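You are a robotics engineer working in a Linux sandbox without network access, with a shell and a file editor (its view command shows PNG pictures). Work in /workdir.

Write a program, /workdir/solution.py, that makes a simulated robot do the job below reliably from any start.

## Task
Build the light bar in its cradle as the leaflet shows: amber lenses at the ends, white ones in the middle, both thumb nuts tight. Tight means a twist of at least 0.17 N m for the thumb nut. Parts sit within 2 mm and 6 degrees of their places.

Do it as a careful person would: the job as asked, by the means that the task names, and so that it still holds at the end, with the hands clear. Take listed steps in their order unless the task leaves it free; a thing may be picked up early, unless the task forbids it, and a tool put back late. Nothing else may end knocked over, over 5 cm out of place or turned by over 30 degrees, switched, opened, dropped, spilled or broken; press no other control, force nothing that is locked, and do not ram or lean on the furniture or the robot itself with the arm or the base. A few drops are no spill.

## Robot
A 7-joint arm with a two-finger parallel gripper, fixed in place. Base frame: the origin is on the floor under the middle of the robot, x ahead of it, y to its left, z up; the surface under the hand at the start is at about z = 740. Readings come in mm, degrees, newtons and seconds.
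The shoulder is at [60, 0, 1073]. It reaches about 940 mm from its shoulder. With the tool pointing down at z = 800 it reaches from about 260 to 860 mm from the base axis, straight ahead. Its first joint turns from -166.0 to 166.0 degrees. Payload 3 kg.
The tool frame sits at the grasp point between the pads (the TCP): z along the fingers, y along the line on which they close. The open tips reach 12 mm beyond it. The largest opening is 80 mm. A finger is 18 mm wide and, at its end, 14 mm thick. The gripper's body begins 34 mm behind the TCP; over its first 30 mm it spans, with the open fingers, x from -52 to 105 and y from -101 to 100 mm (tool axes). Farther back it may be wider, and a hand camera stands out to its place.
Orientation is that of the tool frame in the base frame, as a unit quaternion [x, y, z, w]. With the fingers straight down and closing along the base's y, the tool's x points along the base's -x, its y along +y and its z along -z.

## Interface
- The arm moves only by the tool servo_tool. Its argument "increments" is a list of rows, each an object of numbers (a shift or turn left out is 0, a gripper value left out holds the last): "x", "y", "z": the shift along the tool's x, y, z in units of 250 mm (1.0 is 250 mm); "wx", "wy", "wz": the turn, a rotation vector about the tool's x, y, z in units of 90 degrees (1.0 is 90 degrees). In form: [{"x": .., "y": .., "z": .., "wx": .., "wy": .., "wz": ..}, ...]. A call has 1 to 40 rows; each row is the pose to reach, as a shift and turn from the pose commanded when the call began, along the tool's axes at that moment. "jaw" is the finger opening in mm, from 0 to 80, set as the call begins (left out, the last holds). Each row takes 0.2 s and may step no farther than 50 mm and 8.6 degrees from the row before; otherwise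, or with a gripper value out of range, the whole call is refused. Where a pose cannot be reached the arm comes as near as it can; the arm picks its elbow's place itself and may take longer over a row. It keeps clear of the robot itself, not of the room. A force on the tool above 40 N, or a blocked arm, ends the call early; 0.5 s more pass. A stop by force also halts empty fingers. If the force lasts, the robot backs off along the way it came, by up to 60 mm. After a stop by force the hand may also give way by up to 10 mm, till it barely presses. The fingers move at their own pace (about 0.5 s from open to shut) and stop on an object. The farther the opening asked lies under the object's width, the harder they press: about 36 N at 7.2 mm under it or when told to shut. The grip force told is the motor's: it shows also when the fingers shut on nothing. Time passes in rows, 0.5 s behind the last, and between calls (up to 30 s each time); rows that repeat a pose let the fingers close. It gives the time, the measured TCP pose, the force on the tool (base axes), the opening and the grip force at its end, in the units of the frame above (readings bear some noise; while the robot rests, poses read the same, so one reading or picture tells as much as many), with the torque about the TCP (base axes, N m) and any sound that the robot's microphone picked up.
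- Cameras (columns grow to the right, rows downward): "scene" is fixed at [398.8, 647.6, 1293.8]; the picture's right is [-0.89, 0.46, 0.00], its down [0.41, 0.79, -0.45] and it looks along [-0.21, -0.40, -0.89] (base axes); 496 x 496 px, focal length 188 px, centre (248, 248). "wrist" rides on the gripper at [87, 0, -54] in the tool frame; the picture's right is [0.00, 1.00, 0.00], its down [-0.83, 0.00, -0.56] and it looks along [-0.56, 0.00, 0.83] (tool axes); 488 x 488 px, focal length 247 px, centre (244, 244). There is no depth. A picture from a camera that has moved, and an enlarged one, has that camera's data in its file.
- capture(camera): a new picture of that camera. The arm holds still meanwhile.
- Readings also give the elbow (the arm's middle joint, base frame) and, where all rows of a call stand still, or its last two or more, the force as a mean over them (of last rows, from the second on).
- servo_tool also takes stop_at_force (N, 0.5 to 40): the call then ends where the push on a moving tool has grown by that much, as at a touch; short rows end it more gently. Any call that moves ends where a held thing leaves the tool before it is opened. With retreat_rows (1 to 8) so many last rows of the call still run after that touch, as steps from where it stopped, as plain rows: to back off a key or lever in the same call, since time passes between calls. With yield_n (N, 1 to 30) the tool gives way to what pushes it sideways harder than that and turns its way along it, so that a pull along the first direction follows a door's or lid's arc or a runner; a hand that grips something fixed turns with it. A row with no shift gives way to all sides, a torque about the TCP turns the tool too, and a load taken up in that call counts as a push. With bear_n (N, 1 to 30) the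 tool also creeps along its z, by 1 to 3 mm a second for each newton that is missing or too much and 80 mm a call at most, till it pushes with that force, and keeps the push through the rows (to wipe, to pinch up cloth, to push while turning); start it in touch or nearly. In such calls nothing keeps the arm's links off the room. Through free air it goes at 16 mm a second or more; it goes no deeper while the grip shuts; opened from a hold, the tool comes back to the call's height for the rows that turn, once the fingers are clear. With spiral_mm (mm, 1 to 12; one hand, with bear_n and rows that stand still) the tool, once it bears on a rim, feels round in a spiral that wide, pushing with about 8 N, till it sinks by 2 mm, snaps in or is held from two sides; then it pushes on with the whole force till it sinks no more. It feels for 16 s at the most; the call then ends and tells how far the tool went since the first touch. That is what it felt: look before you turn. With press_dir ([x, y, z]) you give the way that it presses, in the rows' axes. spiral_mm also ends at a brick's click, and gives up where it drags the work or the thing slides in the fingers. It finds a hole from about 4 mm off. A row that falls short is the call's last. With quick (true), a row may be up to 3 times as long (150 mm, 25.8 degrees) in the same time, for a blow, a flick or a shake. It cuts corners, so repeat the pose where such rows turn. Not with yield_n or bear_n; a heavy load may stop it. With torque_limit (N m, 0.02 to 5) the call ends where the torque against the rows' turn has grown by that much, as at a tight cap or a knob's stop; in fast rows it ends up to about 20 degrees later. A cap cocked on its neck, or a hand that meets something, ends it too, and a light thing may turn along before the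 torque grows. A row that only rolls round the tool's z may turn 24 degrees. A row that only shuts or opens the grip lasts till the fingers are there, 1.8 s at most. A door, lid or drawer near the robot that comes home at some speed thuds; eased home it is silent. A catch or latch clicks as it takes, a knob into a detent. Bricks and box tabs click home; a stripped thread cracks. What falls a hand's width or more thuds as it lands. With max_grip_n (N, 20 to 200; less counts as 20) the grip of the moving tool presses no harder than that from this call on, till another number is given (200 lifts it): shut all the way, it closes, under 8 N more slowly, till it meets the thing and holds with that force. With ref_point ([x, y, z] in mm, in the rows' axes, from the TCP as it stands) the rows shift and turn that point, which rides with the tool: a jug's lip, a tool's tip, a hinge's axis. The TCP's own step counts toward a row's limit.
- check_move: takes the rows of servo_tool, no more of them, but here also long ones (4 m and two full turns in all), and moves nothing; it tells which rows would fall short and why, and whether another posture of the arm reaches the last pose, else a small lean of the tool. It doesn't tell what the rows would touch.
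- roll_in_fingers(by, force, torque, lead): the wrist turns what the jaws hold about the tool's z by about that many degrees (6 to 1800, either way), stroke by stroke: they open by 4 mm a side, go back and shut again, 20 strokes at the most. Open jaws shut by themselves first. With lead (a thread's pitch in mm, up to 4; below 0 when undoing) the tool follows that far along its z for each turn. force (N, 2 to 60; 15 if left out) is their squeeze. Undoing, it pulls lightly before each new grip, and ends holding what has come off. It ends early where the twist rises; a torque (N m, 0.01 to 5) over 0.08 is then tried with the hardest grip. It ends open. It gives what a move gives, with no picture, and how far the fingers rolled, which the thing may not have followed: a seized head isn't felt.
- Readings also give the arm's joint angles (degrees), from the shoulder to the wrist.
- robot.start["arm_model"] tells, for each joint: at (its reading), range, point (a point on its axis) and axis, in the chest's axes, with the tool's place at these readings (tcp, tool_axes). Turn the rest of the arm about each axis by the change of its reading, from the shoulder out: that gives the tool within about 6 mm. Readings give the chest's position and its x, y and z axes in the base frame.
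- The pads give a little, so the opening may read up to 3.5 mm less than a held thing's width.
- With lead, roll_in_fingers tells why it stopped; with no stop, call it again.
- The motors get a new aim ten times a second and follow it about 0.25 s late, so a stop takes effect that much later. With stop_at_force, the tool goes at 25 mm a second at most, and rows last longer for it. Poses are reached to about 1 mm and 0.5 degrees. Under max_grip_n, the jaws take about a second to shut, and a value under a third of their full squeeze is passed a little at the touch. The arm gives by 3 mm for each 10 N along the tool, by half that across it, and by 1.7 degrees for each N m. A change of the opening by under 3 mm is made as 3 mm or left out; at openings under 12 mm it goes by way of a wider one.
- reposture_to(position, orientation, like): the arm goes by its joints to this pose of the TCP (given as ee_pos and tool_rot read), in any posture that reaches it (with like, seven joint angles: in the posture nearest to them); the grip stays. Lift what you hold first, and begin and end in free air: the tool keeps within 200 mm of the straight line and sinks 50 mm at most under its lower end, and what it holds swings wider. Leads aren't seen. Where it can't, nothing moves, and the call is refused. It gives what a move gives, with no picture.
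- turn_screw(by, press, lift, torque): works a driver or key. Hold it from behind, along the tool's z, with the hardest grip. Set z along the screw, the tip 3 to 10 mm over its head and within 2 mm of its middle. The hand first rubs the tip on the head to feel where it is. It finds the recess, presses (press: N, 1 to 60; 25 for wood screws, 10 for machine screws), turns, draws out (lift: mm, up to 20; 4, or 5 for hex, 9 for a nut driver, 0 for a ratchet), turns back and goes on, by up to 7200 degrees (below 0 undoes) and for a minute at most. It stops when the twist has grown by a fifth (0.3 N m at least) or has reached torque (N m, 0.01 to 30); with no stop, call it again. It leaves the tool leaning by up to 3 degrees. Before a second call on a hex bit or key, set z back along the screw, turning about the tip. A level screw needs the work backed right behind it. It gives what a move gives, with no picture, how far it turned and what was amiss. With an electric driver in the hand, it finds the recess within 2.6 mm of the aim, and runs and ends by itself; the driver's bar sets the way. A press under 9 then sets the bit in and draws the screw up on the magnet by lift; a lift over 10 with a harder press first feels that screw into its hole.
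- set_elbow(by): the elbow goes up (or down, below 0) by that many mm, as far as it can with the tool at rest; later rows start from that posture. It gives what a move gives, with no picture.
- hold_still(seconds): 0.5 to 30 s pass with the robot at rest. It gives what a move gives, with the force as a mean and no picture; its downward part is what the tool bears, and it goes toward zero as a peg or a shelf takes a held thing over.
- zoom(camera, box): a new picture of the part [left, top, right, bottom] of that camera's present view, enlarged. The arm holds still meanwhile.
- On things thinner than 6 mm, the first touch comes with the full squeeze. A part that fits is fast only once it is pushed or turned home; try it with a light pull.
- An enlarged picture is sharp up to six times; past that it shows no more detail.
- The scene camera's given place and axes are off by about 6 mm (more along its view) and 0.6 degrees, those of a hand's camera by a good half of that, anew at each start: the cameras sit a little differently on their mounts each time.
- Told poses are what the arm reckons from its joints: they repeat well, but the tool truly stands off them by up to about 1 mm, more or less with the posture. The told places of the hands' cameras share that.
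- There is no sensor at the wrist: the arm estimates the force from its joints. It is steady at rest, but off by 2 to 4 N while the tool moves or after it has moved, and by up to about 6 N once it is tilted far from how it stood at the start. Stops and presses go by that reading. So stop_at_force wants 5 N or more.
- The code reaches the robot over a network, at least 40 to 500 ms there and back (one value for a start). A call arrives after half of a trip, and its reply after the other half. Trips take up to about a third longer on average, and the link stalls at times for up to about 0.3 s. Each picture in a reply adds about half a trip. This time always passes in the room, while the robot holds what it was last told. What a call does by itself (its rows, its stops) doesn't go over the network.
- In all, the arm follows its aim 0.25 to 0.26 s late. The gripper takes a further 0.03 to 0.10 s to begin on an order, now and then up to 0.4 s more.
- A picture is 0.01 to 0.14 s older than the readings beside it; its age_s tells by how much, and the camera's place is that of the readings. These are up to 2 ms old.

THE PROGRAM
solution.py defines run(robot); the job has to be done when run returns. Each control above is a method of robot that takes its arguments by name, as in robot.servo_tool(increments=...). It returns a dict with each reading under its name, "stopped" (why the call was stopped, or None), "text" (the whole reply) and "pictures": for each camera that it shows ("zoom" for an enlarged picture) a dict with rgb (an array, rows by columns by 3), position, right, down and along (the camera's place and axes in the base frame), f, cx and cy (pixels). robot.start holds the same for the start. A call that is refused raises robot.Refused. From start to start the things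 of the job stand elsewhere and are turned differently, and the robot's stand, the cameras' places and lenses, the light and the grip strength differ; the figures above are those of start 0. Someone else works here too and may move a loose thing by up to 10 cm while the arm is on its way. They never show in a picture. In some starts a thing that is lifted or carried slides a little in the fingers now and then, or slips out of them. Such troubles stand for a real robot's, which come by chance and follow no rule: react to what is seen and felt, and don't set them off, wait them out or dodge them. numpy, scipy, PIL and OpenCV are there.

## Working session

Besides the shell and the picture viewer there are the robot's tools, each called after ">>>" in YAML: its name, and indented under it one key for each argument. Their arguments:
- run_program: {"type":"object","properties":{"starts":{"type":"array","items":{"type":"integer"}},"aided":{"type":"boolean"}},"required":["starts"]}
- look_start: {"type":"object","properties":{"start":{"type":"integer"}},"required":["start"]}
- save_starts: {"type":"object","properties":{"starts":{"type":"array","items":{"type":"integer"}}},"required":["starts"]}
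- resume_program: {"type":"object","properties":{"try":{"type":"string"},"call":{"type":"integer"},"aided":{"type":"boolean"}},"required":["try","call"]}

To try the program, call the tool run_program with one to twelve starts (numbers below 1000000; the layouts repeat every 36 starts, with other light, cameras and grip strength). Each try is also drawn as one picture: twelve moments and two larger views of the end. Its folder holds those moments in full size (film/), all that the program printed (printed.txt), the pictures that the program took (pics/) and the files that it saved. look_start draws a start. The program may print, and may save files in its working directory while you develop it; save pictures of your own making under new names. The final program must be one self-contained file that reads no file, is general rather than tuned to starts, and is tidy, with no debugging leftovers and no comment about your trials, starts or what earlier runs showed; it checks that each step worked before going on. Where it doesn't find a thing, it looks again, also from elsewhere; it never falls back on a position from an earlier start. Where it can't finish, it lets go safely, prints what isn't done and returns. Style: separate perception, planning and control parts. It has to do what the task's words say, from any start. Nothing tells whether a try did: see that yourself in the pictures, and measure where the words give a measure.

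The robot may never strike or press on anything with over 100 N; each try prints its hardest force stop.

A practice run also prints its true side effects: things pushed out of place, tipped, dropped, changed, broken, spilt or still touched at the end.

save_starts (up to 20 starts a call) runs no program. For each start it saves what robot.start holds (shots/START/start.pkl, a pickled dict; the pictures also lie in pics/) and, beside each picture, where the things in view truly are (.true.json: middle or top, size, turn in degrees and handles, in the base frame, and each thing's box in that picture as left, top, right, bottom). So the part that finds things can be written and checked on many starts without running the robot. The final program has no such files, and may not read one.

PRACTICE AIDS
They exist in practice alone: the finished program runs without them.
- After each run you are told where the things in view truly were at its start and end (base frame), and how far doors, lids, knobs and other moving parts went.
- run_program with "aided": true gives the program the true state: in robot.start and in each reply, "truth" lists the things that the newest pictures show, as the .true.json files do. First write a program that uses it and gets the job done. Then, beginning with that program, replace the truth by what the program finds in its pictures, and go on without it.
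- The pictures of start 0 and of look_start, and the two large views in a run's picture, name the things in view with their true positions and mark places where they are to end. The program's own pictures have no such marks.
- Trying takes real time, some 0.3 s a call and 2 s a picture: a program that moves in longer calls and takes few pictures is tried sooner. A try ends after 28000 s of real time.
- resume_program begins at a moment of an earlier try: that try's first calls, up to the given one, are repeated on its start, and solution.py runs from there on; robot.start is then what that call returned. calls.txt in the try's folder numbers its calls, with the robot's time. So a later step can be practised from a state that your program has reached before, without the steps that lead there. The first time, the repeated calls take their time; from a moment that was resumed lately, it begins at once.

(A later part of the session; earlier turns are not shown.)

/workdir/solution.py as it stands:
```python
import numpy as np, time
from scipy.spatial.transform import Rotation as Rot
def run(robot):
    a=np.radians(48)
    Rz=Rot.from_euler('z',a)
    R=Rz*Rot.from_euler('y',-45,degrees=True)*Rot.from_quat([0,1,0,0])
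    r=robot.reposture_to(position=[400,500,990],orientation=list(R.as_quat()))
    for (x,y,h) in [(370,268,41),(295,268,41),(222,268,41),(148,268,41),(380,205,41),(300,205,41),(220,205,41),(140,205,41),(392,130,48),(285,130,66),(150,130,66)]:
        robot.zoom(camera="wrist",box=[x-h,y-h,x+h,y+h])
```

```bash
cd /workdir; python3 -c "
import cv2,glob,numpy as np
fs=sorted(glob.glob('runs/006_start1/pics/*zoom.png'))
ims=[cv2.resize(np.clip(cv2.imread(f)[::-1,::-1]*1.9,0,255).astype('u1'),(732,732),interpolation=cv2.INTER_CUBIC) for f in fs]
ims.append(ims[0]*0)
cv2.imwrite('view/leaf0.png',np.vstack([np.hstack(ims[0:2]),np.hstack(ims[2:4])]))
cv2.imwrite('view/leaf1.png',np.vstack([np.hstack(ims[4:6]),np.hstack(ims[6:8])]))
cv2.imwrite('view/leaf2.png',np.vstack([np.hstack(ims[8:10]),np.hstack(ims[10:12])]))
"
```

```text
(no output)
```

View /workdir/view/leaf0.png

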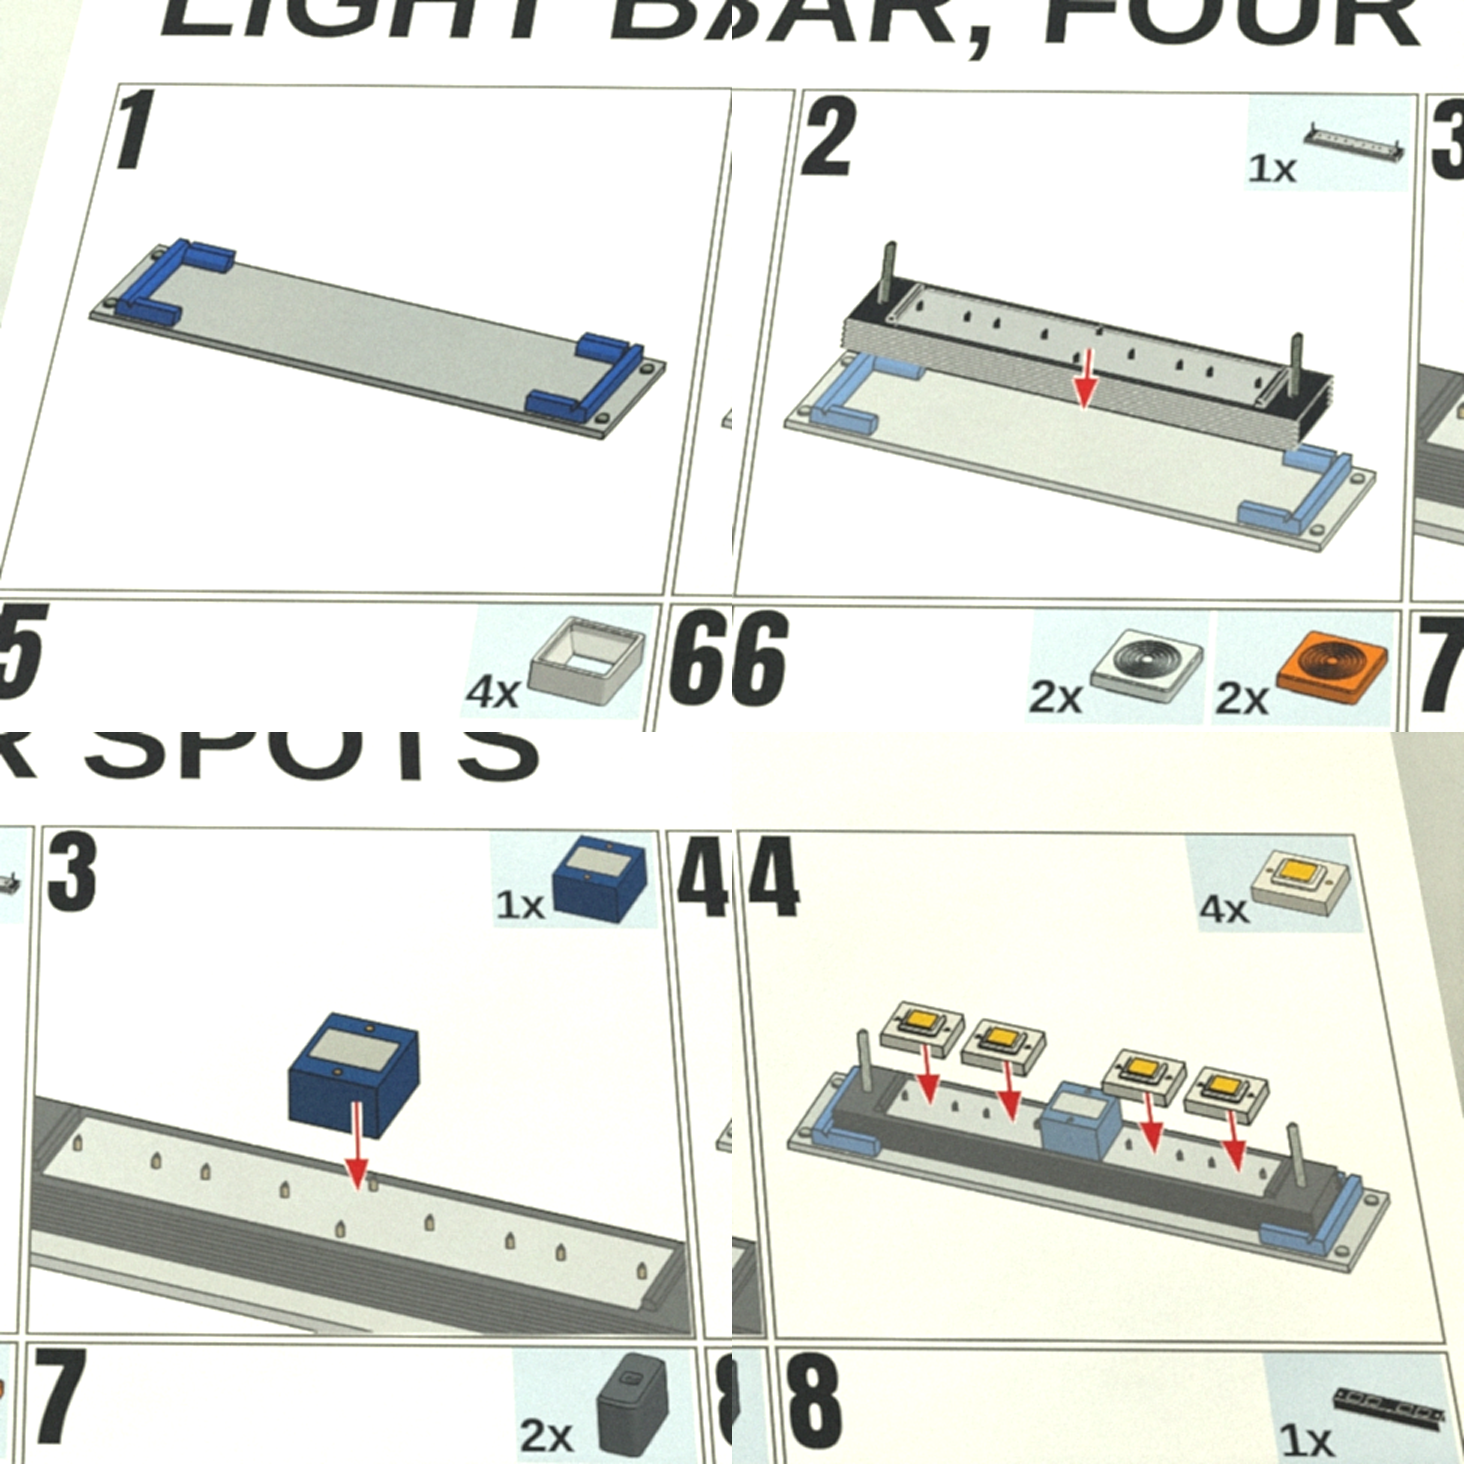

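View /workdir/view/leaf1.png

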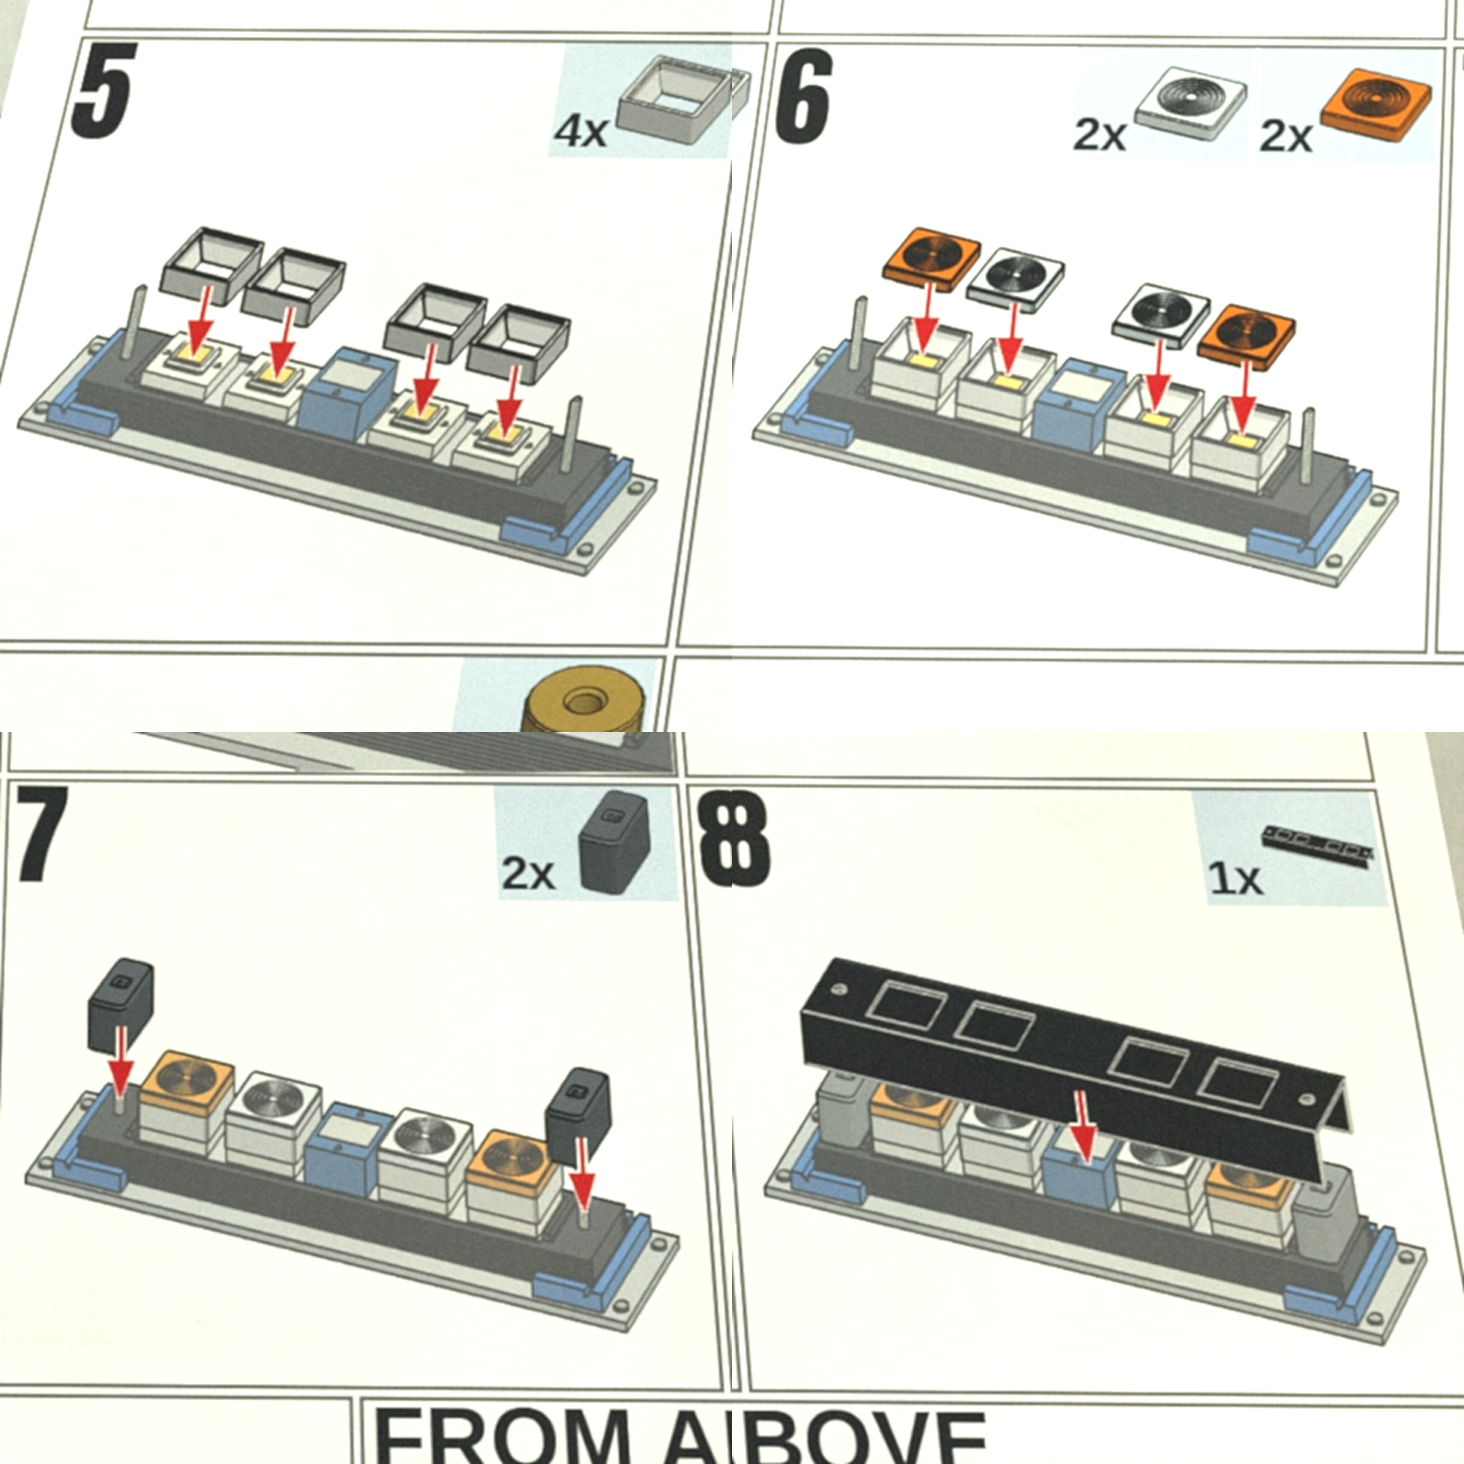

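View /workdir/view/leaf2.png

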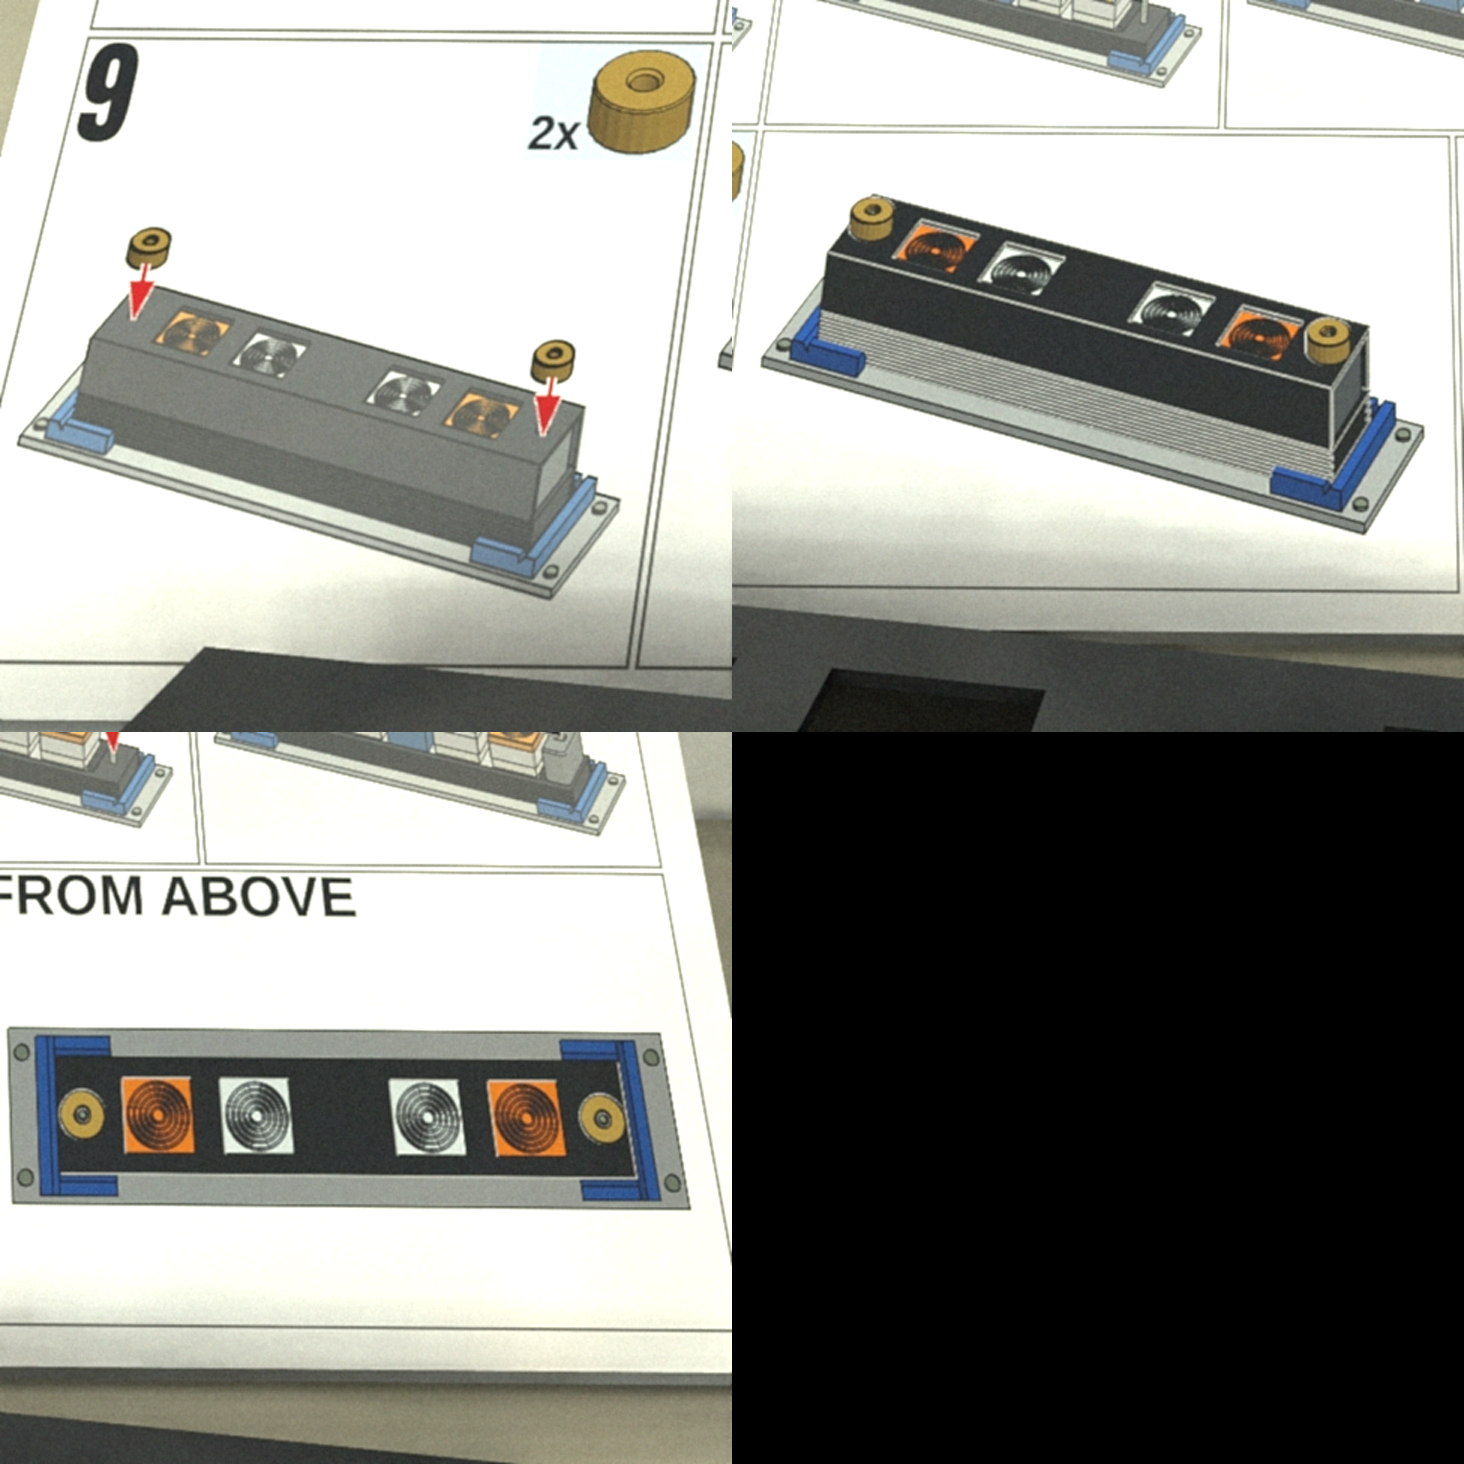

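```bash
cd /workdir; cat > dev/stat.py <<'E'
import pickle, numpy as np, cv2, json
from scipy.spatial.transform import Rotation as Rot
tiles=[]
col={'finned heat sink':(0,0,0),'driver block':(255,0,0),'square led module':(0,200,200),'square reflector':(128,128,128),'amber lens':(0,128,255),'white lens':(200,200,100),'window cover':(80,0,80),'end block':(0,128,0)}
for i in range(36):
    d=pickle.load(open(f'shots/{i}/start.pkl','rb'))
    w=d['pictures']['wrist']
    R=Rot.from_quat(d['tool_rot']).as_matrix()
    t=json.load(open(f'shots/{i}/pics/000_scene.true.json'))['things']
    rr=sorted([(round(np.hypot(x['centre'][0]-60,x['centre'][1])),x['name'][:10]) for x in t])
    print(i,(R.T@(w['position']-d['ee_pos'])).round(1),(R.T@w['along']).round(3),rr[:2],rr[-3:],{x['foot_top_z'][0] for x in t},len({tuple(x['size']) for x in t}))
    im=np.full((330,300,3),255,'u1')
    P=lambda p:(int(185-p[1]/5),int(250-p[0]/5))
    cv2.circle(im,P((60,0)),160,(0,0,255));cv2.circle(im,P((60,0)),40,(0,0,255))
    for x in t:
        b=cv2.boxPoints((x['centre'][:2],x['size'][:2],x['yaw']))
        cv2.fillPoly(im,[np.array([P(p) for p in b])],col[x['name']])
    cv2.putText(im,str(i),(5,85),0,0.6,(0,0,0))
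    tiles.append(im[60:290])
cv2.imwrite('view/lay.png',np.vstack([np.hstack(tiles[r*6:r*6+6]) for r in range(6)]))
E
python3 dev/stat.py
```

```text
0 [ 86.5   0.  -52.8] [-0.562  0.     0.827] [(420, 'amber lens'), (421, 'finned hea')] [(723, 'square ref'), (817, 'square led'), (839, 'square ref')] {740.0} 7
1 [ 86.7   0.  -52.7] [-0.562 -0.002  0.827] [(421, 'driver blo'), (422, 'finned hea')] [(724, 'square ref'), (771, 'square led'), (855, 'square ref')] {740.0} 7
2 [ 86.7   0.  -52.8] [-0.562 -0.001  0.827] [(278, 'finned hea'), (390, 'square led')] [(681, 'amber lens'), (738, 'square ref'), (739, 'square ref')] {740.0} 7
3 [ 86.8  -0.4 -52.8] [-0.562 -0.001  0.827] [(344, 'finned hea'), (401, 'white lens')] [(768, 'square ref'), (797, 'amber lens'), (802, 'square ref')] {740.0} 7
4 [ 86.6  -0.  -52.7] [-0.563 -0.001  0.826] [(361, 'driver blo'), (370, 'finned hea')] [(733, 'square ref'), (786, 'amber lens'), (834, 'square led')] {740.0} 7
5 [ 86.4   0.1 -52.7] [-0.56   0.001  0.828] [(376, 'finned hea'), (431, 'driver blo')] [(691, 'amber lens'), (779, 'square led'), (800, 'square ref')] {740.0} 7
6 [ 86.8   0.  -53.1] [-0.564 -0.001  0.826] [(270, 'end block'), (341, 'finned hea')] [(706, 'square led'), (725, 'square ref'), (748, 'square ref')] {740.0} 7
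7 [ 86.8  -0.  -52.8] [-0.562 -0.     0.827] [(358, 'finned hea'), (415, 'square led')] [(739, 'square ref'), (745, 'white lens'), (797, 'square led')] {740.0} 7
8 [ 86.7   0.1 -52.7] [-0.563  0.     0.827] [(282, 'finned hea'), (307, 'amber lens')] [(656, 'square led'), (735, 'square ref'), (822, 'square ref')] {740.0} 7
9 [ 86.2  -0.1 -52.7] [-0.562  0.     0.827] [(278, 'finned hea'), (359, 'driver blo')] [(685, 'square ref'), (701, 'amber lens'), (713, 'square ref')] {740.0} 7
10 [ 86.5  -0.1 -53. ] [-0.561 -0.002  0.828] [(266, 'end block'), (303, 'finned hea')] [(654, 'square ref'), (733, 'square led'), (748, 'square ref')] {740.0} 7
11 [ 86.8  -0.1 -52.6] [-0.563  0.     0.826] [(248, 'driver blo'), (249, 'square ref')] [(694, 'square led'), (721, 'square ref'), (797, 'square led')] {740.0} 7
12 [ 86.8  -0.2 -52.5] [-0.564 -0.     0.826] [(378, 'finned hea'), (409, 'driver blo')] [(709, 'square led'), (716, 'square led'), (739, 'square ref')] {740.0} 7
13 [ 86.7   0.  -52.7] [-0.561 -0.001  0.828] [(367, 'driver blo'), (435, 'finned hea')] [(758, 'square led'), (762, 'square ref'), (813, 'square ref')] {740.0} 7
14 [ 86.7  -0.1 -52.8] [-0.562 -0.     0.827] [(343, 'finned hea'), (345, 'end block')] [(680, 'amber lens'), (706, 'square led'), (770, 'square ref')] {740.0} 7
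15 [ 86.8   0.1 -53.1] [-0.563 -0.     0.826] [(285, 'white lens'), (287, 'driver blo')] [(786, 'square ref'), (788, 'square ref'), (844, 'square led')] {740.0} 7
16 [ 86.6   0.2 -53.2] [-0.562  0.001  0.827] [(400, 'finned hea'), (419, 'square led')] [(691, 'square ref'), (802, 'square ref'), (840, 'end block')] {740.0} 7
17 [ 86.7   0.  -52.6] [-0.563 -0.     0.827] [(376, 'finned hea'), (439, 'white lens')] [(739, 'amber lens'), (817, 'square led'), (842, 'square ref')] {740.0} 7
18 [ 86.5   0.  -52.7] [-0.562 -0.     0.827] [(358, 'finned hea'), (460, 'square led')] [(750, 'square ref'), (757, 'amber lens'), (804, 'square ref')] {740.0} 7
19 [ 86.8  -0.3 -52.6] [-0.562  0.001  0.827] [(294, 'finned hea'), (345, 'white lens')] [(619, 'square ref'), (657, 'square ref'), (843, 'square led')] {740.0} 7
20 [ 86.7   0.3 -52.4] [-0.564 -0.     0.826] [(278, 'white lens'), (295, 'finned hea')] [(704, 'square led'), (770, 'square ref'), (815, 'square ref')] {740.0} 7
21 [ 86.5   0.2 -52.9] [-0.564 -0.001  0.826] [(209, 'square led'), (313, 'end block')] [(579, 'square ref'), (638, 'amber lens'), (691, 'square led')] {740.0} 7
22 [ 86.7   0.  -52.7] [-0.562  0.001  0.827] [(308, 'amber lens'), (313, 'driver blo')] [(719, 'square ref'), (731, 'square ref'), (789, 'square led')] {740.0} 7
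23 [ 86.7   0.1 -53.1] [-0.562 -0.001  0.827] [(283, 'finned hea'), (347, 'driver blo')] [(661, 'square ref'), (720, 'square led'), (733, 'square ref')] {740.0} 7
24 [ 86.5  -0.2 -52.7] [-0.563  0.     0.826] [(350, 'driver blo'), (378, 'white lens')] [(757, 'square led'), (769, 'square led'), (776, 'amber lens')] {740.0} 7
25 [ 86.6   0.1 -52.9] [-0.563 -0.001  0.826] [(288, 'finned hea'), (308, 'white lens')] [(692, 'end block'), (713, 'square ref'), (722, 'square led')] {740.0} 7
26 [ 86.8   0.1 -52.7] [-0.562  0.     0.827] [(310, 'driver blo'), (394, 'finned hea')] [(755, 'square ref'), (780, 'square led'), (803, 'square led')] {740.0} 7
27 [ 86.7  -0.1 -52.7] [-0.562 -0.     0.827] [(287, 'finned hea'), (369, 'end block')] [(630, 'square ref'), (642, 'amber lens'), (664, 'square led')] {740.0} 7
28 [ 86.5   0.1 -52.9] [-0.564  0.001  0.826] [(285, 'finned hea'), (329, 'white lens')] [(681, 'amber lens'), (684, 'square ref'), (703, 'square led')] {740.0} 7
29 [ 86.4  -0.2 -52.7] [-0.563 -0.001  0.826] [(382, 'driver blo'), (388, 'finned hea')] [(736, 'square led'), (808, 'square ref'), (811, 'square led')] {740.0} 7
30 [ 86.6   0.2 -52.7] [-0.562  0.002  0.827] [(379, 'finned hea'), (415, 'square ref')] [(732, 'square ref'), (799, 'square ref'), (862, 'square ref')] {740.0} 7
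31 [ 86.6  -0.1 -52.7] [-0.562  0.     0.827] [(344, 'finned hea'), (439, 'amber lens')] [(744, 'square ref'), (823, 'square ref'), (835, 'square led')] {740.0} 7
32 [ 86.5   0.  -52.5] [-0.564  0.     0.826] [(355, 'finned hea'), (435, 'white lens')] [(685, 'square ref'), (764, 'square ref'), (777, 'amber lens')] {740.0} 7
33 [ 86.8   0.3 -52.9] [-0.562 -0.     0.827] [(293, 'square led'), (298, 'finned hea')] [(648, 'square ref'), (652, 'square led'), (660, 'driver blo')] {740.0} 7
34 [ 86.7   0.  -53. ] [-0.563 -0.     0.826] [(315, 'finned hea'), (386, 'white lens')] [(743, 'amber lens'), (779, 'square ref'), (806, 'square led')] {740.0} 7
35 [ 86.5  -0.2 -53.1] [-0.564 -0.001  0.826] [(367, 'white lens'), (409, 'finned hea')] [(809, 'square ref'), (813, 'square led'), (849, 'square led')] {740.0} 7
```

View /workdir/view/lay.png

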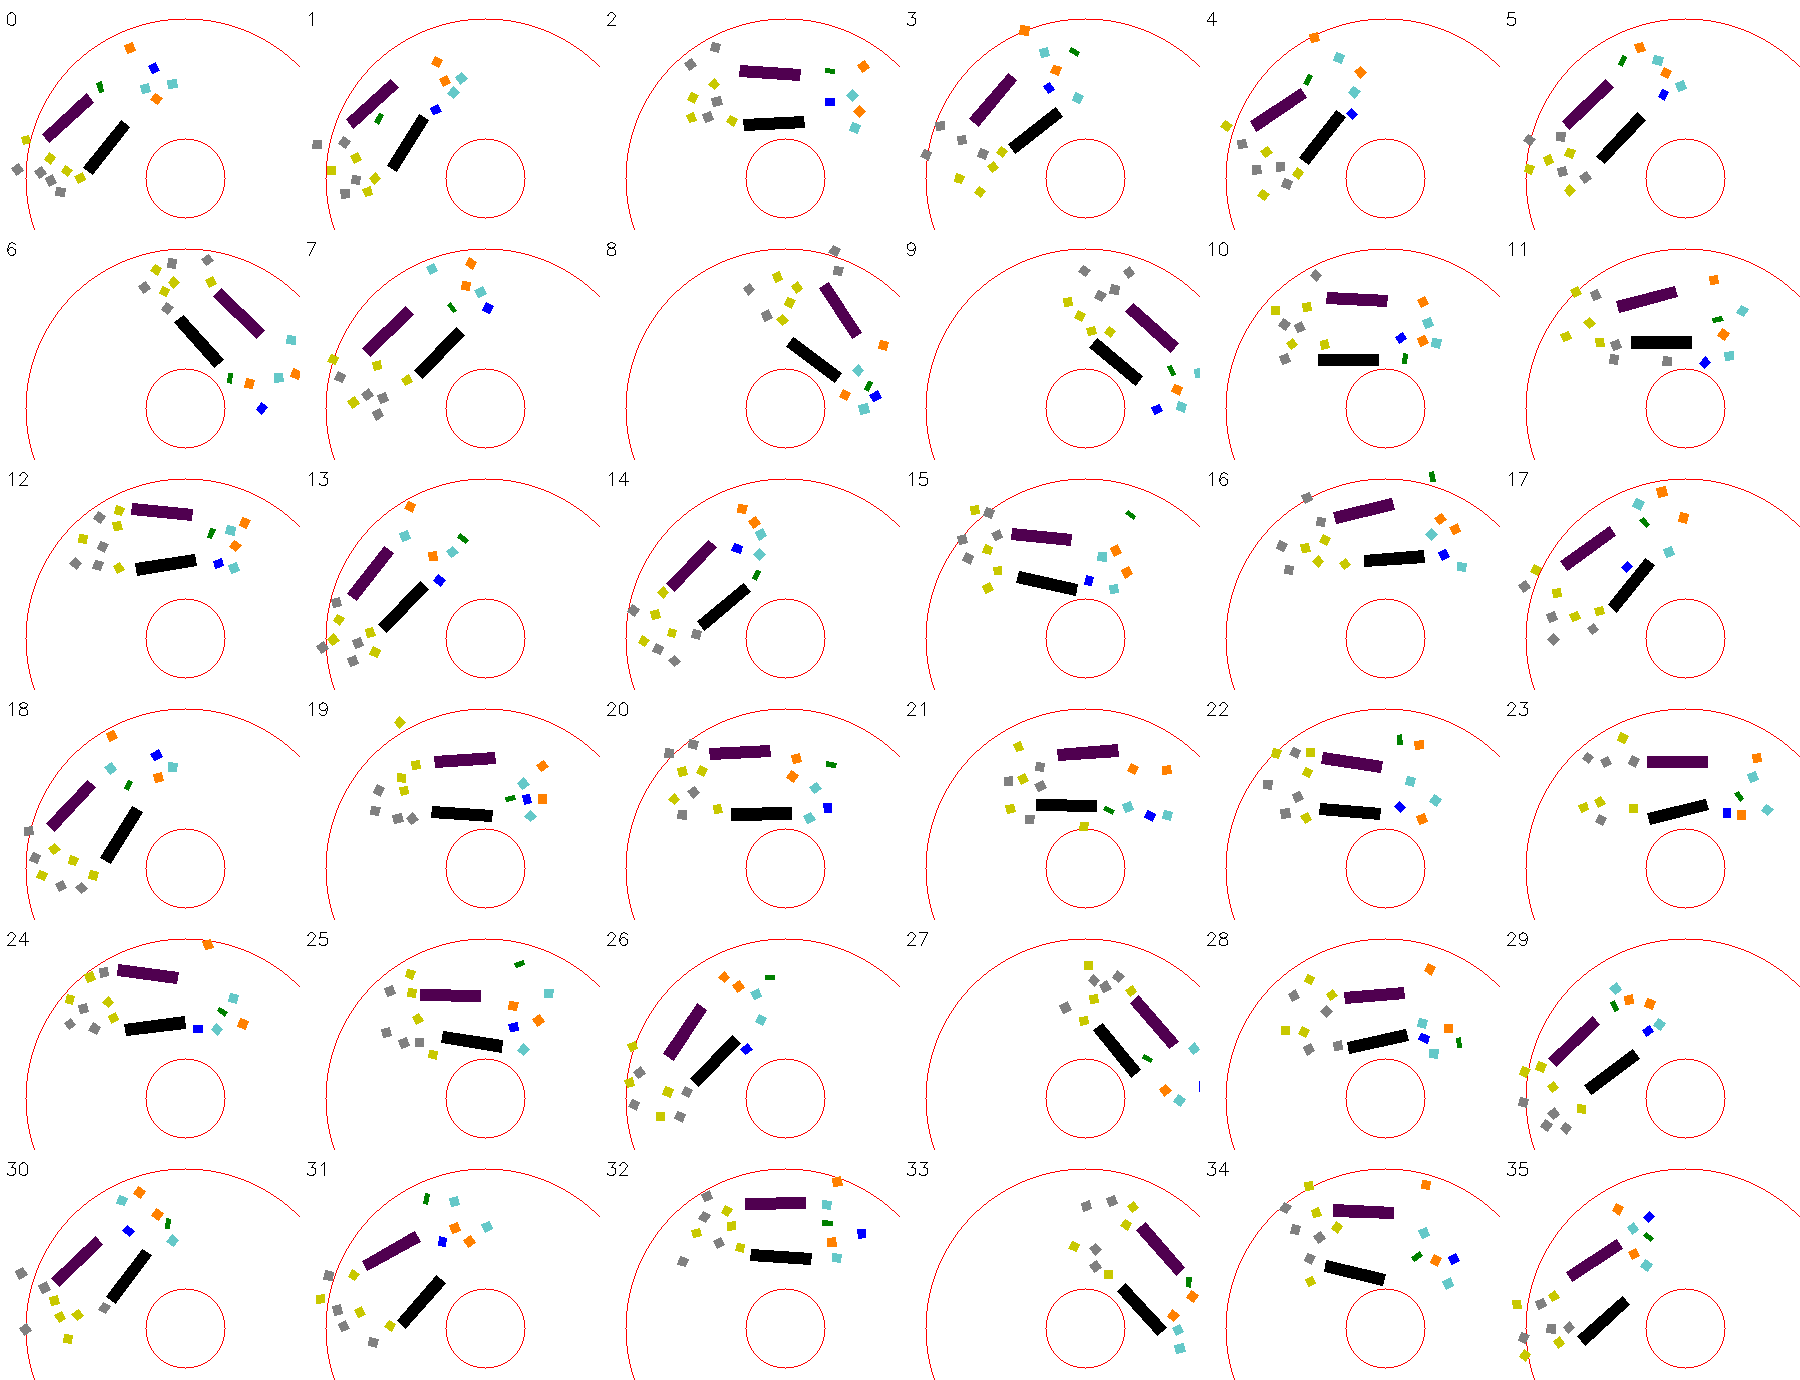

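```bash
cd /workdir; cat > dev/base.py <<'E'
import numpy as np, time, cv2, json, os
from scipy.spatial.transform import Rotation as Rot
DOWN=np.diag([-1.,1,-1])
def rz(d): return Rot.from_euler('z',d,degrees=True).as_matrix()
def ry(d): return Rot.from_euler('y',d,degrees=True).as_matrix()
def rx(d): return Rot.from_euler('x',d,degrees=True).as_matrix()
def wrap(a,p=360.): return (a+p/2)%p-p/2
class Arm:
    def __init__(s,robot):
        s.robot=robot; s.r=robot.start
        if 'ee_pos' not in s.r: s.r=robot.hold_still(seconds=0.5)
        s.sync(); s.yaw=np.degrees(np.arctan2(-s.R[0,1],s.R[1,1]))
        j=s.r['joint angles']; g=j[0]+j[2]-j[6]; s.yaw=g+wrap(s.yaw-g); s.tilt=0
    def sync(s):
        s.p=np.array(s.r['ee_pos'],float); s.R=Rot.from_quat(s.r['tool_rot']).as_matrix()
    def row(s,p,R):
        d=s.R.T@(p-s.p)/250; w=Rot.from_matrix(s.R.T@R).as_rotvec(degrees=True)/90
        return dict(zip(('x','y','z','wx','wy','wz'),map(float,[*d,*w])))
    def go(s,p,yaw=None,tilt=0,step=40,hold=0,**kw):
        p=np.array(p,float); yaw=s.yaw if yaw is None else yaw
        n=int(max(1,np.ceil(np.linalg.norm(p-s.p)/step),np.ceil(np.hypot(yaw-s.yaw,tilt-s.tilt)/8)))
        ps=[(s.p+(p-s.p)*k/n, rz(s.yaw+(yaw-s.yaw)*k/n)@DOWN@ry(s.tilt+(tilt-s.tilt)*k/n)) for k in range(1,n+1)]
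        ps+=[ps[-1]]*hold
        for i in range(0,len(ps),20):
            c=ps[i:i+20]
            s.r=s.robot.servo_tool(increments=[s.row(*q) for q in c],**kw)
            s.p,s.R=c[-1]
            if s.r['stopped']: print('STOP',s.r['stopped']); s.sync(); break
        s.yaw=yaw; s.tilt=tilt
        return s.r
    def zoom(s,P,rad):
        R=Rot.from_quat(s.r['tool_rot']).as_matrix(); d=R.T@(np.array(P)-s.r['ee_pos'])-[86.6,0,-52.8]
        z=d@[-.5625,0,.8268]; u=244+247.2*d[1]/z; v=244+247.2*(d@[-.8268,0,-.5625])/z
        h=min(244,max(41,247.2*rad/z*np.linalg.norm(d)/z)); u=np.clip(u,h,488-h); v=np.clip(v,h,488-h)
        return s.robot.zoom(camera='wrist',box=[int(u-h),int(v-h),int(u-h)+int(2*h),int(v-h)+int(2*h)])
E
cat > dev/e1.py <<'E'
def run(robot):
    a=Arm(robot); T=robot.start['truth']; print(os.getcwd())
    def first(n): return min([t for t in T if n in t['name']],key=lambda t:abs(np.hypot(*t['centre'][:2])-560))
    t0=time.time(); r=a.go([460,60,1000],0,tilt=34); print(r['text'],r['pictures'].keys(),time.time()-t0)
    t0=time.time(); r=robot.capture(camera='wrist'); print(time.time()-t0)
    a.go([480,-300,950],0,tilt=34); r=robot.capture(camera='wrist'); print([t for t in r['truth'] if 'nut' in t['name'] or 'cradle' in t['name']])
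    T=T+r['truth']
    r=robot.zoom(camera='wrist',box=[244,244,488,488]); print(r['truth']); T=T+r['truth']
    for n in ['amber','white','driver','end block','nut','led','reflector']:
        try: t=first(n)
        except ValueError: continue
        c=np.array(t['centre']); az=np.degrees(np.arctan2(c[1],c[0]-60))
        y=az+wrap(t['yaw']-az,90)
        print(n,c,t['yaw'],y)
        a.go([a.p[0],a.p[1],860])
        for dy,off,h in [(0,87,100),(0,0,70),(50,-30,50),(90,20,60)]:
            R=rz(y+dy)@DOWN
            a.go(np.array([c[0],c[1],740+h])-R[:,0]*off,y+dy,hold=1)
            t0=time.time(); a.zoom(c,38); print(a.p.round(1),a.r['ee_pos'],a.r['force'],round(time.time()-t0,2))
E
cat dev/base.py dev/e1.py > solution.py
```

```text
(no output)
```

>>> run_program:
  starts: [2]
  aided: true

```text
start 2: the program ran to its end; ended at 93 s after 59 calls; force stops 0; side effects: none; picture: runs/007_start2/film.png
truly, at the start (base frame, mm): finned heat sink middle [332.0, 56.0, 776.0], turned -87.0 degrees; driver block middle [442.0, -225.0, 753.0], turned 0.0 degrees; square led module middle [346.0, 265.0, 747.0], turned 56.0 degrees; square reflector middle [365.0, 384.0, 748.0], turned 110.0 degrees; amber lens middle [394.0, -371.0, 746.0], turned -44.0 degrees; square led module middle [361.0, 467.0, 747.0], turned 111.0 degrees; square reflector middle [628.0, 473.0, 748.0], turned -143.0 degrees; white lens middle [309.0, -350.0, 746.0], turned -108.0 degrees; square led module middle [462.0, 460.0, 747.0], turned -28.0 degrees; square reflector middle [443.0, 340.0, 748.0], turned -166.0 degrees; white lens middle [473.0, -337.0, 746.0], turned 133.0 degrees; square led module middle [529.0, 354.0, 747.0], turned 46.0 degrees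; square reflector middle [711.0, 348.0, 748.0], turned -106.0 degrees; amber lens middle [616.0, -394.0, 746.0], turned 124.0 degrees; window cover middle [585.0, 75.0, 759.0], turned 86.0 degrees; end block middle [595.0, -225.0, 758.0], turned -5.0 degrees
truly, at the end (base frame, mm): finned heat sink middle [332.0, 56.0, 776.0], turned -87.0 degrees; driver block middle [442.0, -225.0, 753.0], turned 0.0 degrees; square led module middle [346.0, 265.0, 747.0], turned 56.0 degrees; square reflector middle [365.0, 384.0, 748.0], turned 110.0 degrees; amber lens middle [394.0, -371.0, 746.0], turned -44.0 degrees; square led module middle [361.0, 467.0, 747.0], turned 111.0 degrees; square reflector middle [628.0, 473.0, 748.0], turned -143.0 degrees; white lens middle [309.0, -350.0, 746.0], turned -108.0 degrees; square led module middle [462.0, 460.0, 747.0], turned -28.0 degrees; square reflector middle [443.0, 340.0, 748.0], turned -166.0 degrees; white lens middle [473.0, -337.0, 746.0], turned 133.0 degrees; square led module middle [529.0, 354.0, 747.0], turned 46.0 degrees; amber lens middle [616.0, -394.0, 746.0], turned 124.0 degrees; window cover middle [585.0, 75.0, 759.0], turned 86.0 degrees; end block middle [595.0, -225.0, 758.0], turned -5.0 degrees; end block middle [302.0, -240.0, 758.0], turned -58.0 degrees
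40.0, 40.0, 14.0], 'yaw': 46.0, 'tilt': 0, 'foot_top_z': [740.0, 754.0]}, {'name': 'square reflector', 'centre': [711.0, 348.0, 748.0], 'size': [42.0, 42.0, 17.0], 'yaw': -106.0, 'tilt': 0, 'foot_top_z': [740.0, 757.0]}, {'name': 'amber lens', 'centre': [616.0, -394.0, 746.0], 'size': [42.0, 42.0, 13.0], 'yaw': 124.0, 'tilt': 0, 'foot_top_z': [740.0, 753.0]}, {'name': 'window cover', 'centre': [585.0, 75.0, 759.0], 'size': [300.0, 56.0, 37.0], 'yaw': 86.0, 'tilt': 0, 'foot_top_z': [740.0, 777.0]}, {'name': 'end block', 'centre': [595.0, -225.0, 758.0], 'size': [22.0, 48.0, 35.0], 'yaw': -5.0, 'tilt': 0, 'foot_top_z': [740.0, 775.0]}]
amber [ 394. -371.  746.] -44.0 -44.0
[ 456.6 -431.4  840. ] [456.4, -431.1, 840.1] [0.1, 0.0, -0.4] 0.85
[ 394. -371.  810.] [394.1, -371.5, 809.9] [-0.3, 1.0, 0.8] 0.65
[ 364.2 -374.1  790. ] [364.4, -374.1, 790.0] [1.8, -0.8, 0.3] 0.82
[ 407.9 -356.6  800. ] [408.1, -356.6, 800.1] [-0.1, 0.1, 0.0] 0.67
white [ 473. -337.  746.] 133.0 -46.99999999999999
[ 532.3 -400.6  840. ] [532.5, -401.1, 840.5] [0.5, -0.1, 0.0] 0.84
[ 473. -337.  810.] [472.8, -336.7, 810.5] [1.6, -0.7, -0.2] 0.59
[ 443.  -338.6  790. ] [443.2, -338.5, 789.7] [1.0, 0.4, -0.3] 0.85
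[ 487.6 -323.4  800. ] [487.5, -323.3, 799.8] [-0.4, 0.0, 1.3] 0.75
driver [ 442. -225.  753.] 0.0 -3.552713678800501e-15
[ 529. -225.  840.] [528.4, -224.7, 840.4] [0.7, 0.3, -0.5] 0.69
[ 442. -225.  810.] [441.7, -224.8, 810.2] [1.8, -1.0, 0.2] 0.66
[ 422.7 -248.   790. ] [422.7, -247.6, 790.4] [0.4, -0.1, -0.3] 0.94
[ 442. -205.  800.] [441.6, -205.2, 800.4] [0.9, -0.2, 0.2] 0.91
end block [ 595. -225.  758.] -5.0 -5.0
[ 681.7 -232.6  840. ] [680.8, -232.3, 840.1] [-0.9, 0.0, 0.0] 1.61
[ 595. -225.  810.] [594.7, -224.9, 809.8] [0.5, -0.9, 0.7] 0.97
[ 573.8 -246.2  790. ] [573.9, -245.8, 790.5] [0.7, 0.8, 0.4] 1.39
[ 596.7 -205.1  800. ] [596.2, -204.8, 799.5] [0.6, -1.9, 0.2] 1.01
led [361. 467. 747.] 111.0 20.999999999999993
[442.2 498.2 840. ] [441.6, 498.3, 840.1] [0.8, -1.6, 0.4] 1.73
[361. 467. 810.] [361.0, 467.0, 810.3] [1.1, 0.3, 0.0] 1.08
[351.2 438.6 790. ] [350.9, 439.2, 790.4] [1.4, 0.3, 1.2] 2.41
[353.8 485.7 800. ] [353.9, 485.3, 800.5] [1.3, -0.8, 1.0] 0.94
reflector [443. 340. 748.] -166.0 13.999999999999986
[527.4 361.  840. ] [527.6, 360.7, 840.4] [-1.7, -0.6, -0.6] 1.56
[443. 340. 810.] [443.0, 339.5, 810.5] [1.6, -0.5, 1.3] 1.08
[429.8 313.  790. ] [429.4, 312.6, 790.4] [0.1, 0.3, -0.4] 1.59
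[438.2 359.4 800. ] [438.4, 359.3, 800.3] [0.9, 0.2, 1.3] 1.31
```

```bash
cd /workdir; cat runs/007_start2/printed.txt | cut -c1-1500; ls runs/007_start2/pics | grep png | tr '\n' ' '
```

```text
/workdir/runs/007_start2
time_s: 2.1
ee_pos: [459.5, 60.0, 1000.3]
tool_rot: [-0.001, 0.957, 0.003, -0.292]
force: [0.0, 0.9, 1.4]
torque: [-0.24, -0.15, -0.11]
gripper_width: 80.1
finger_force: 0.2
joint angles: [25.0, 1.3, -18.5, 126.0, 4.2, 86.5, 4.7]
elbow: [147.9, 12.1, 1386.9]
joints allow a turn about the tool's z of: [110.0, -210.0]
chest position: [-0.2, 0.1, 1073.0]
chest axes: [[1.0, -0.0001, 0.0], [0.0001, 1.0, 0.0], [0.0, 0.0, 1.0]] dict_keys([]) 1.1635682582855225
0.7493851184844971
[]
[{'name': 'finned heat sink', 'centre': [332.0, 56.0, 776.0], 'size': [300.0, 56.0, 73.0], 'yaw': -87.0, 'tilt': 0, 'foot_top_z': [740.0, 813.0]}, {'name': 'driver block', 'centre': [442.0, -225.0, 753.0], 'size': [36.0, 44.0, 26.0], 'yaw': 0.0, 'tilt': 0, 'foot_top_z': [740.0, 766.0]}, {'name': 'square led module', 'centre': [346.0, 265.0, 747.0], 'size': [40.0, 40.0, 14.0], 'yaw': 56.0, 'tilt': 0, 'foot_top_z': [740.0, 754.0]}, {'name': 'square reflector', 'centre': [365.0, 384.0, 748.0], 'size': [42.0, 42.0, 17.0], 'yaw': 110.0, 'tilt': 0, 'foot_top_z': [740.0, 757.0]}, {'name': 'amber lens', 'centre': [394.0, -371.0, 746.0], 'size': [42.0, 42.0, 13.0], 'yaw': -44.0, 'tilt': 0, 'foot_top_z': [740.0, 753.0]}, {'name': 'square led module', 'centre': [361.0, 467.0, 747.0], 'size': [40.0, 40.0, 14.0], 'yaw': 111.0, 'tilt': 0, 'foot_top_z': [740.0, 754.0]}, {'name': 'square reflector', 'centre': [628.0, 473.0, 748.0], 'size': [42.0, 42.0, 17.0], 'yaw': -143.0, 'tilt': 0, 'foot_top_z': [740.0, 757.0]}, {'name': 'white lens', 'centre': [309.0, -350.0, 746.0], 'size': [42.0, 42.0, 13.0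], 'yaw': -108.0, 'tilt': 0, 'foot_top_z': [740.0, 753.0]}, {'name': 'square led module', 'centre': [462.0, 460.0, 747.0], 'size': [40.0, 40.0, 14.0], 'yaw': -28.0, 'tilt': 0, 'foot_top_z': [740.0, 754.0]}, {'name': 'square reflector', 'centre': [443.0, 340.0, 748.0], 'size': [42.0, 42.0, 17.0], 'yaw': -166.0, 'tilt': 0, 'foot_top_z': [740.0, 757.0]}, {'name': 'white lens', 'centre': [473.0, -337.0, 
amber [ 394. -371.  746.] -44.0 -44.0
[ 456.6 -431.4  840. ] [456.4, -431.1, 840.1] [0.1, 0.0, -0.4] 0.85
[ 394. -371.  810.] [394.1, -371.5, 809.9] [-0.3, 1.0, 0.8] 0.65
[ 364.2 -374.1  790. ] [364.4, -374.1, 790.0] [1.8, -0.8, 0.3] 0.82
[ 407.9 -356.6  800. ] [408.1, -356.6, 800.1] [-0.1, 0.1, 0.0] 0.67
white [ 473. -337.  746.] 133.0 -46.99999999999999
[ 532.3 -400.6  840. ] [532.5, -401.1, 840.5] [0.5, -0.1, 0.0] 0.84
[ 473. -337.  810.] [472.8, -336.7, 810.5] [1.6, -0.7, -0.2] 0.59
[ 443.  -338.6  790. ] [443.2, -338.5, 789.7] [1.0, 0.4, -0.3] 0.85
[ 487.6 -323.4  800. ] [487.5, -323.3, 799.8] [-0.4, 0.0, 1.3] 0.75
driver [ 442. -225.  753.] 0.0 -3.552713678800501e-15
[ 529. -225.  840.] [528.4, -224.7, 840.4] [0.7, 0.3, -0.5] 0.69
[ 442. -225.  810.] [441.7, -224.8, 810.2] [1.8, -1.0, 0.2] 0.66
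[ 422.7 -248.   790. ] [422.7, -247.6, 790.4] [0.4, -0.1, -0.3] 0.94
[ 442. -205.  800.] [441.6, -205.2, 800.4] [0.9, -0.2, 0.2] 0.91
end block [ 595. -225.  758.] -5.0 -5.0
[ 681.7 -232.6  840. ] [680.8, -232.3, 840.1] [-0.9, 0.0, 0.0] 1.61
[ 595. -225.  810.] [594.7, -224.9, 809.8] [0.5, -0.9, 0.7] 0.97
[ 573.8 -246.2  790. ] [573.9, -245.8, 790.5] [0.7, 0.8, 0.4] 1.39
[ 596.7 -205.1  800. ] [596.2, -204.8, 799.5] [0.6, -1.9, 0.2] 1.01
led [361. 467. 747.] 111.0 20.999999999999993
[442.2 498.2 840. ] [441.6, 498.3, 840.1] [0.8, -1.6, 0.4] 1.73
[361. 467. 810.] [361.0, 467.0, 810.3] [1.1, 0.3, 0.0] 1.08
[351.2 438.6 790. ] [350.9, 439.2, 790.4] [1.4, 0.3, 1.2] 2.41
[353.8 485.7 800. ] [353.9, 485.3, 800.5] [1.3, -0.8, 1.0] 0.94
reflector [443. 340. 748.] -166.0 13.999999999999986
[527.4 361.  840. ] [527.6, 360.7, 840.4] [-1.7, -0.6, -0.6] 1.56
[443. 340. 810.] [443.0, 339.5, 810.5] [1.6, -0.5, 1.3] 1.08
[429.8 313.  790. ] [429.4, 312.6, 790.4] [0.1, 0.3, -0.4] 1.59
[438.2 359.4 800. ] [438.4, 359.3, 800.3] [0.9, 0.2, 1.3] 1.31
000_scene.png 000_wrist.png 002_wrist.png 005_wrist.png 006_zoom.png 010_zoom.png 012_zoom.png 015_zoom.png 017_zoom.png 021_zoom.png 023_zoom.png 026_zoom.png 028_zoom.png 032_zoom.png 034_zoom.png 037_zoom.png 040_zoom.png 044_zoom.png 046_zoom.png 049_zoom.png 051_zoom.png 055_zoom.png 057_zoom.png 060_zoom.png 062_zoom.png 066_zoom.png 068_zoom.png 071_zoom.png 073_zoom.png 
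```

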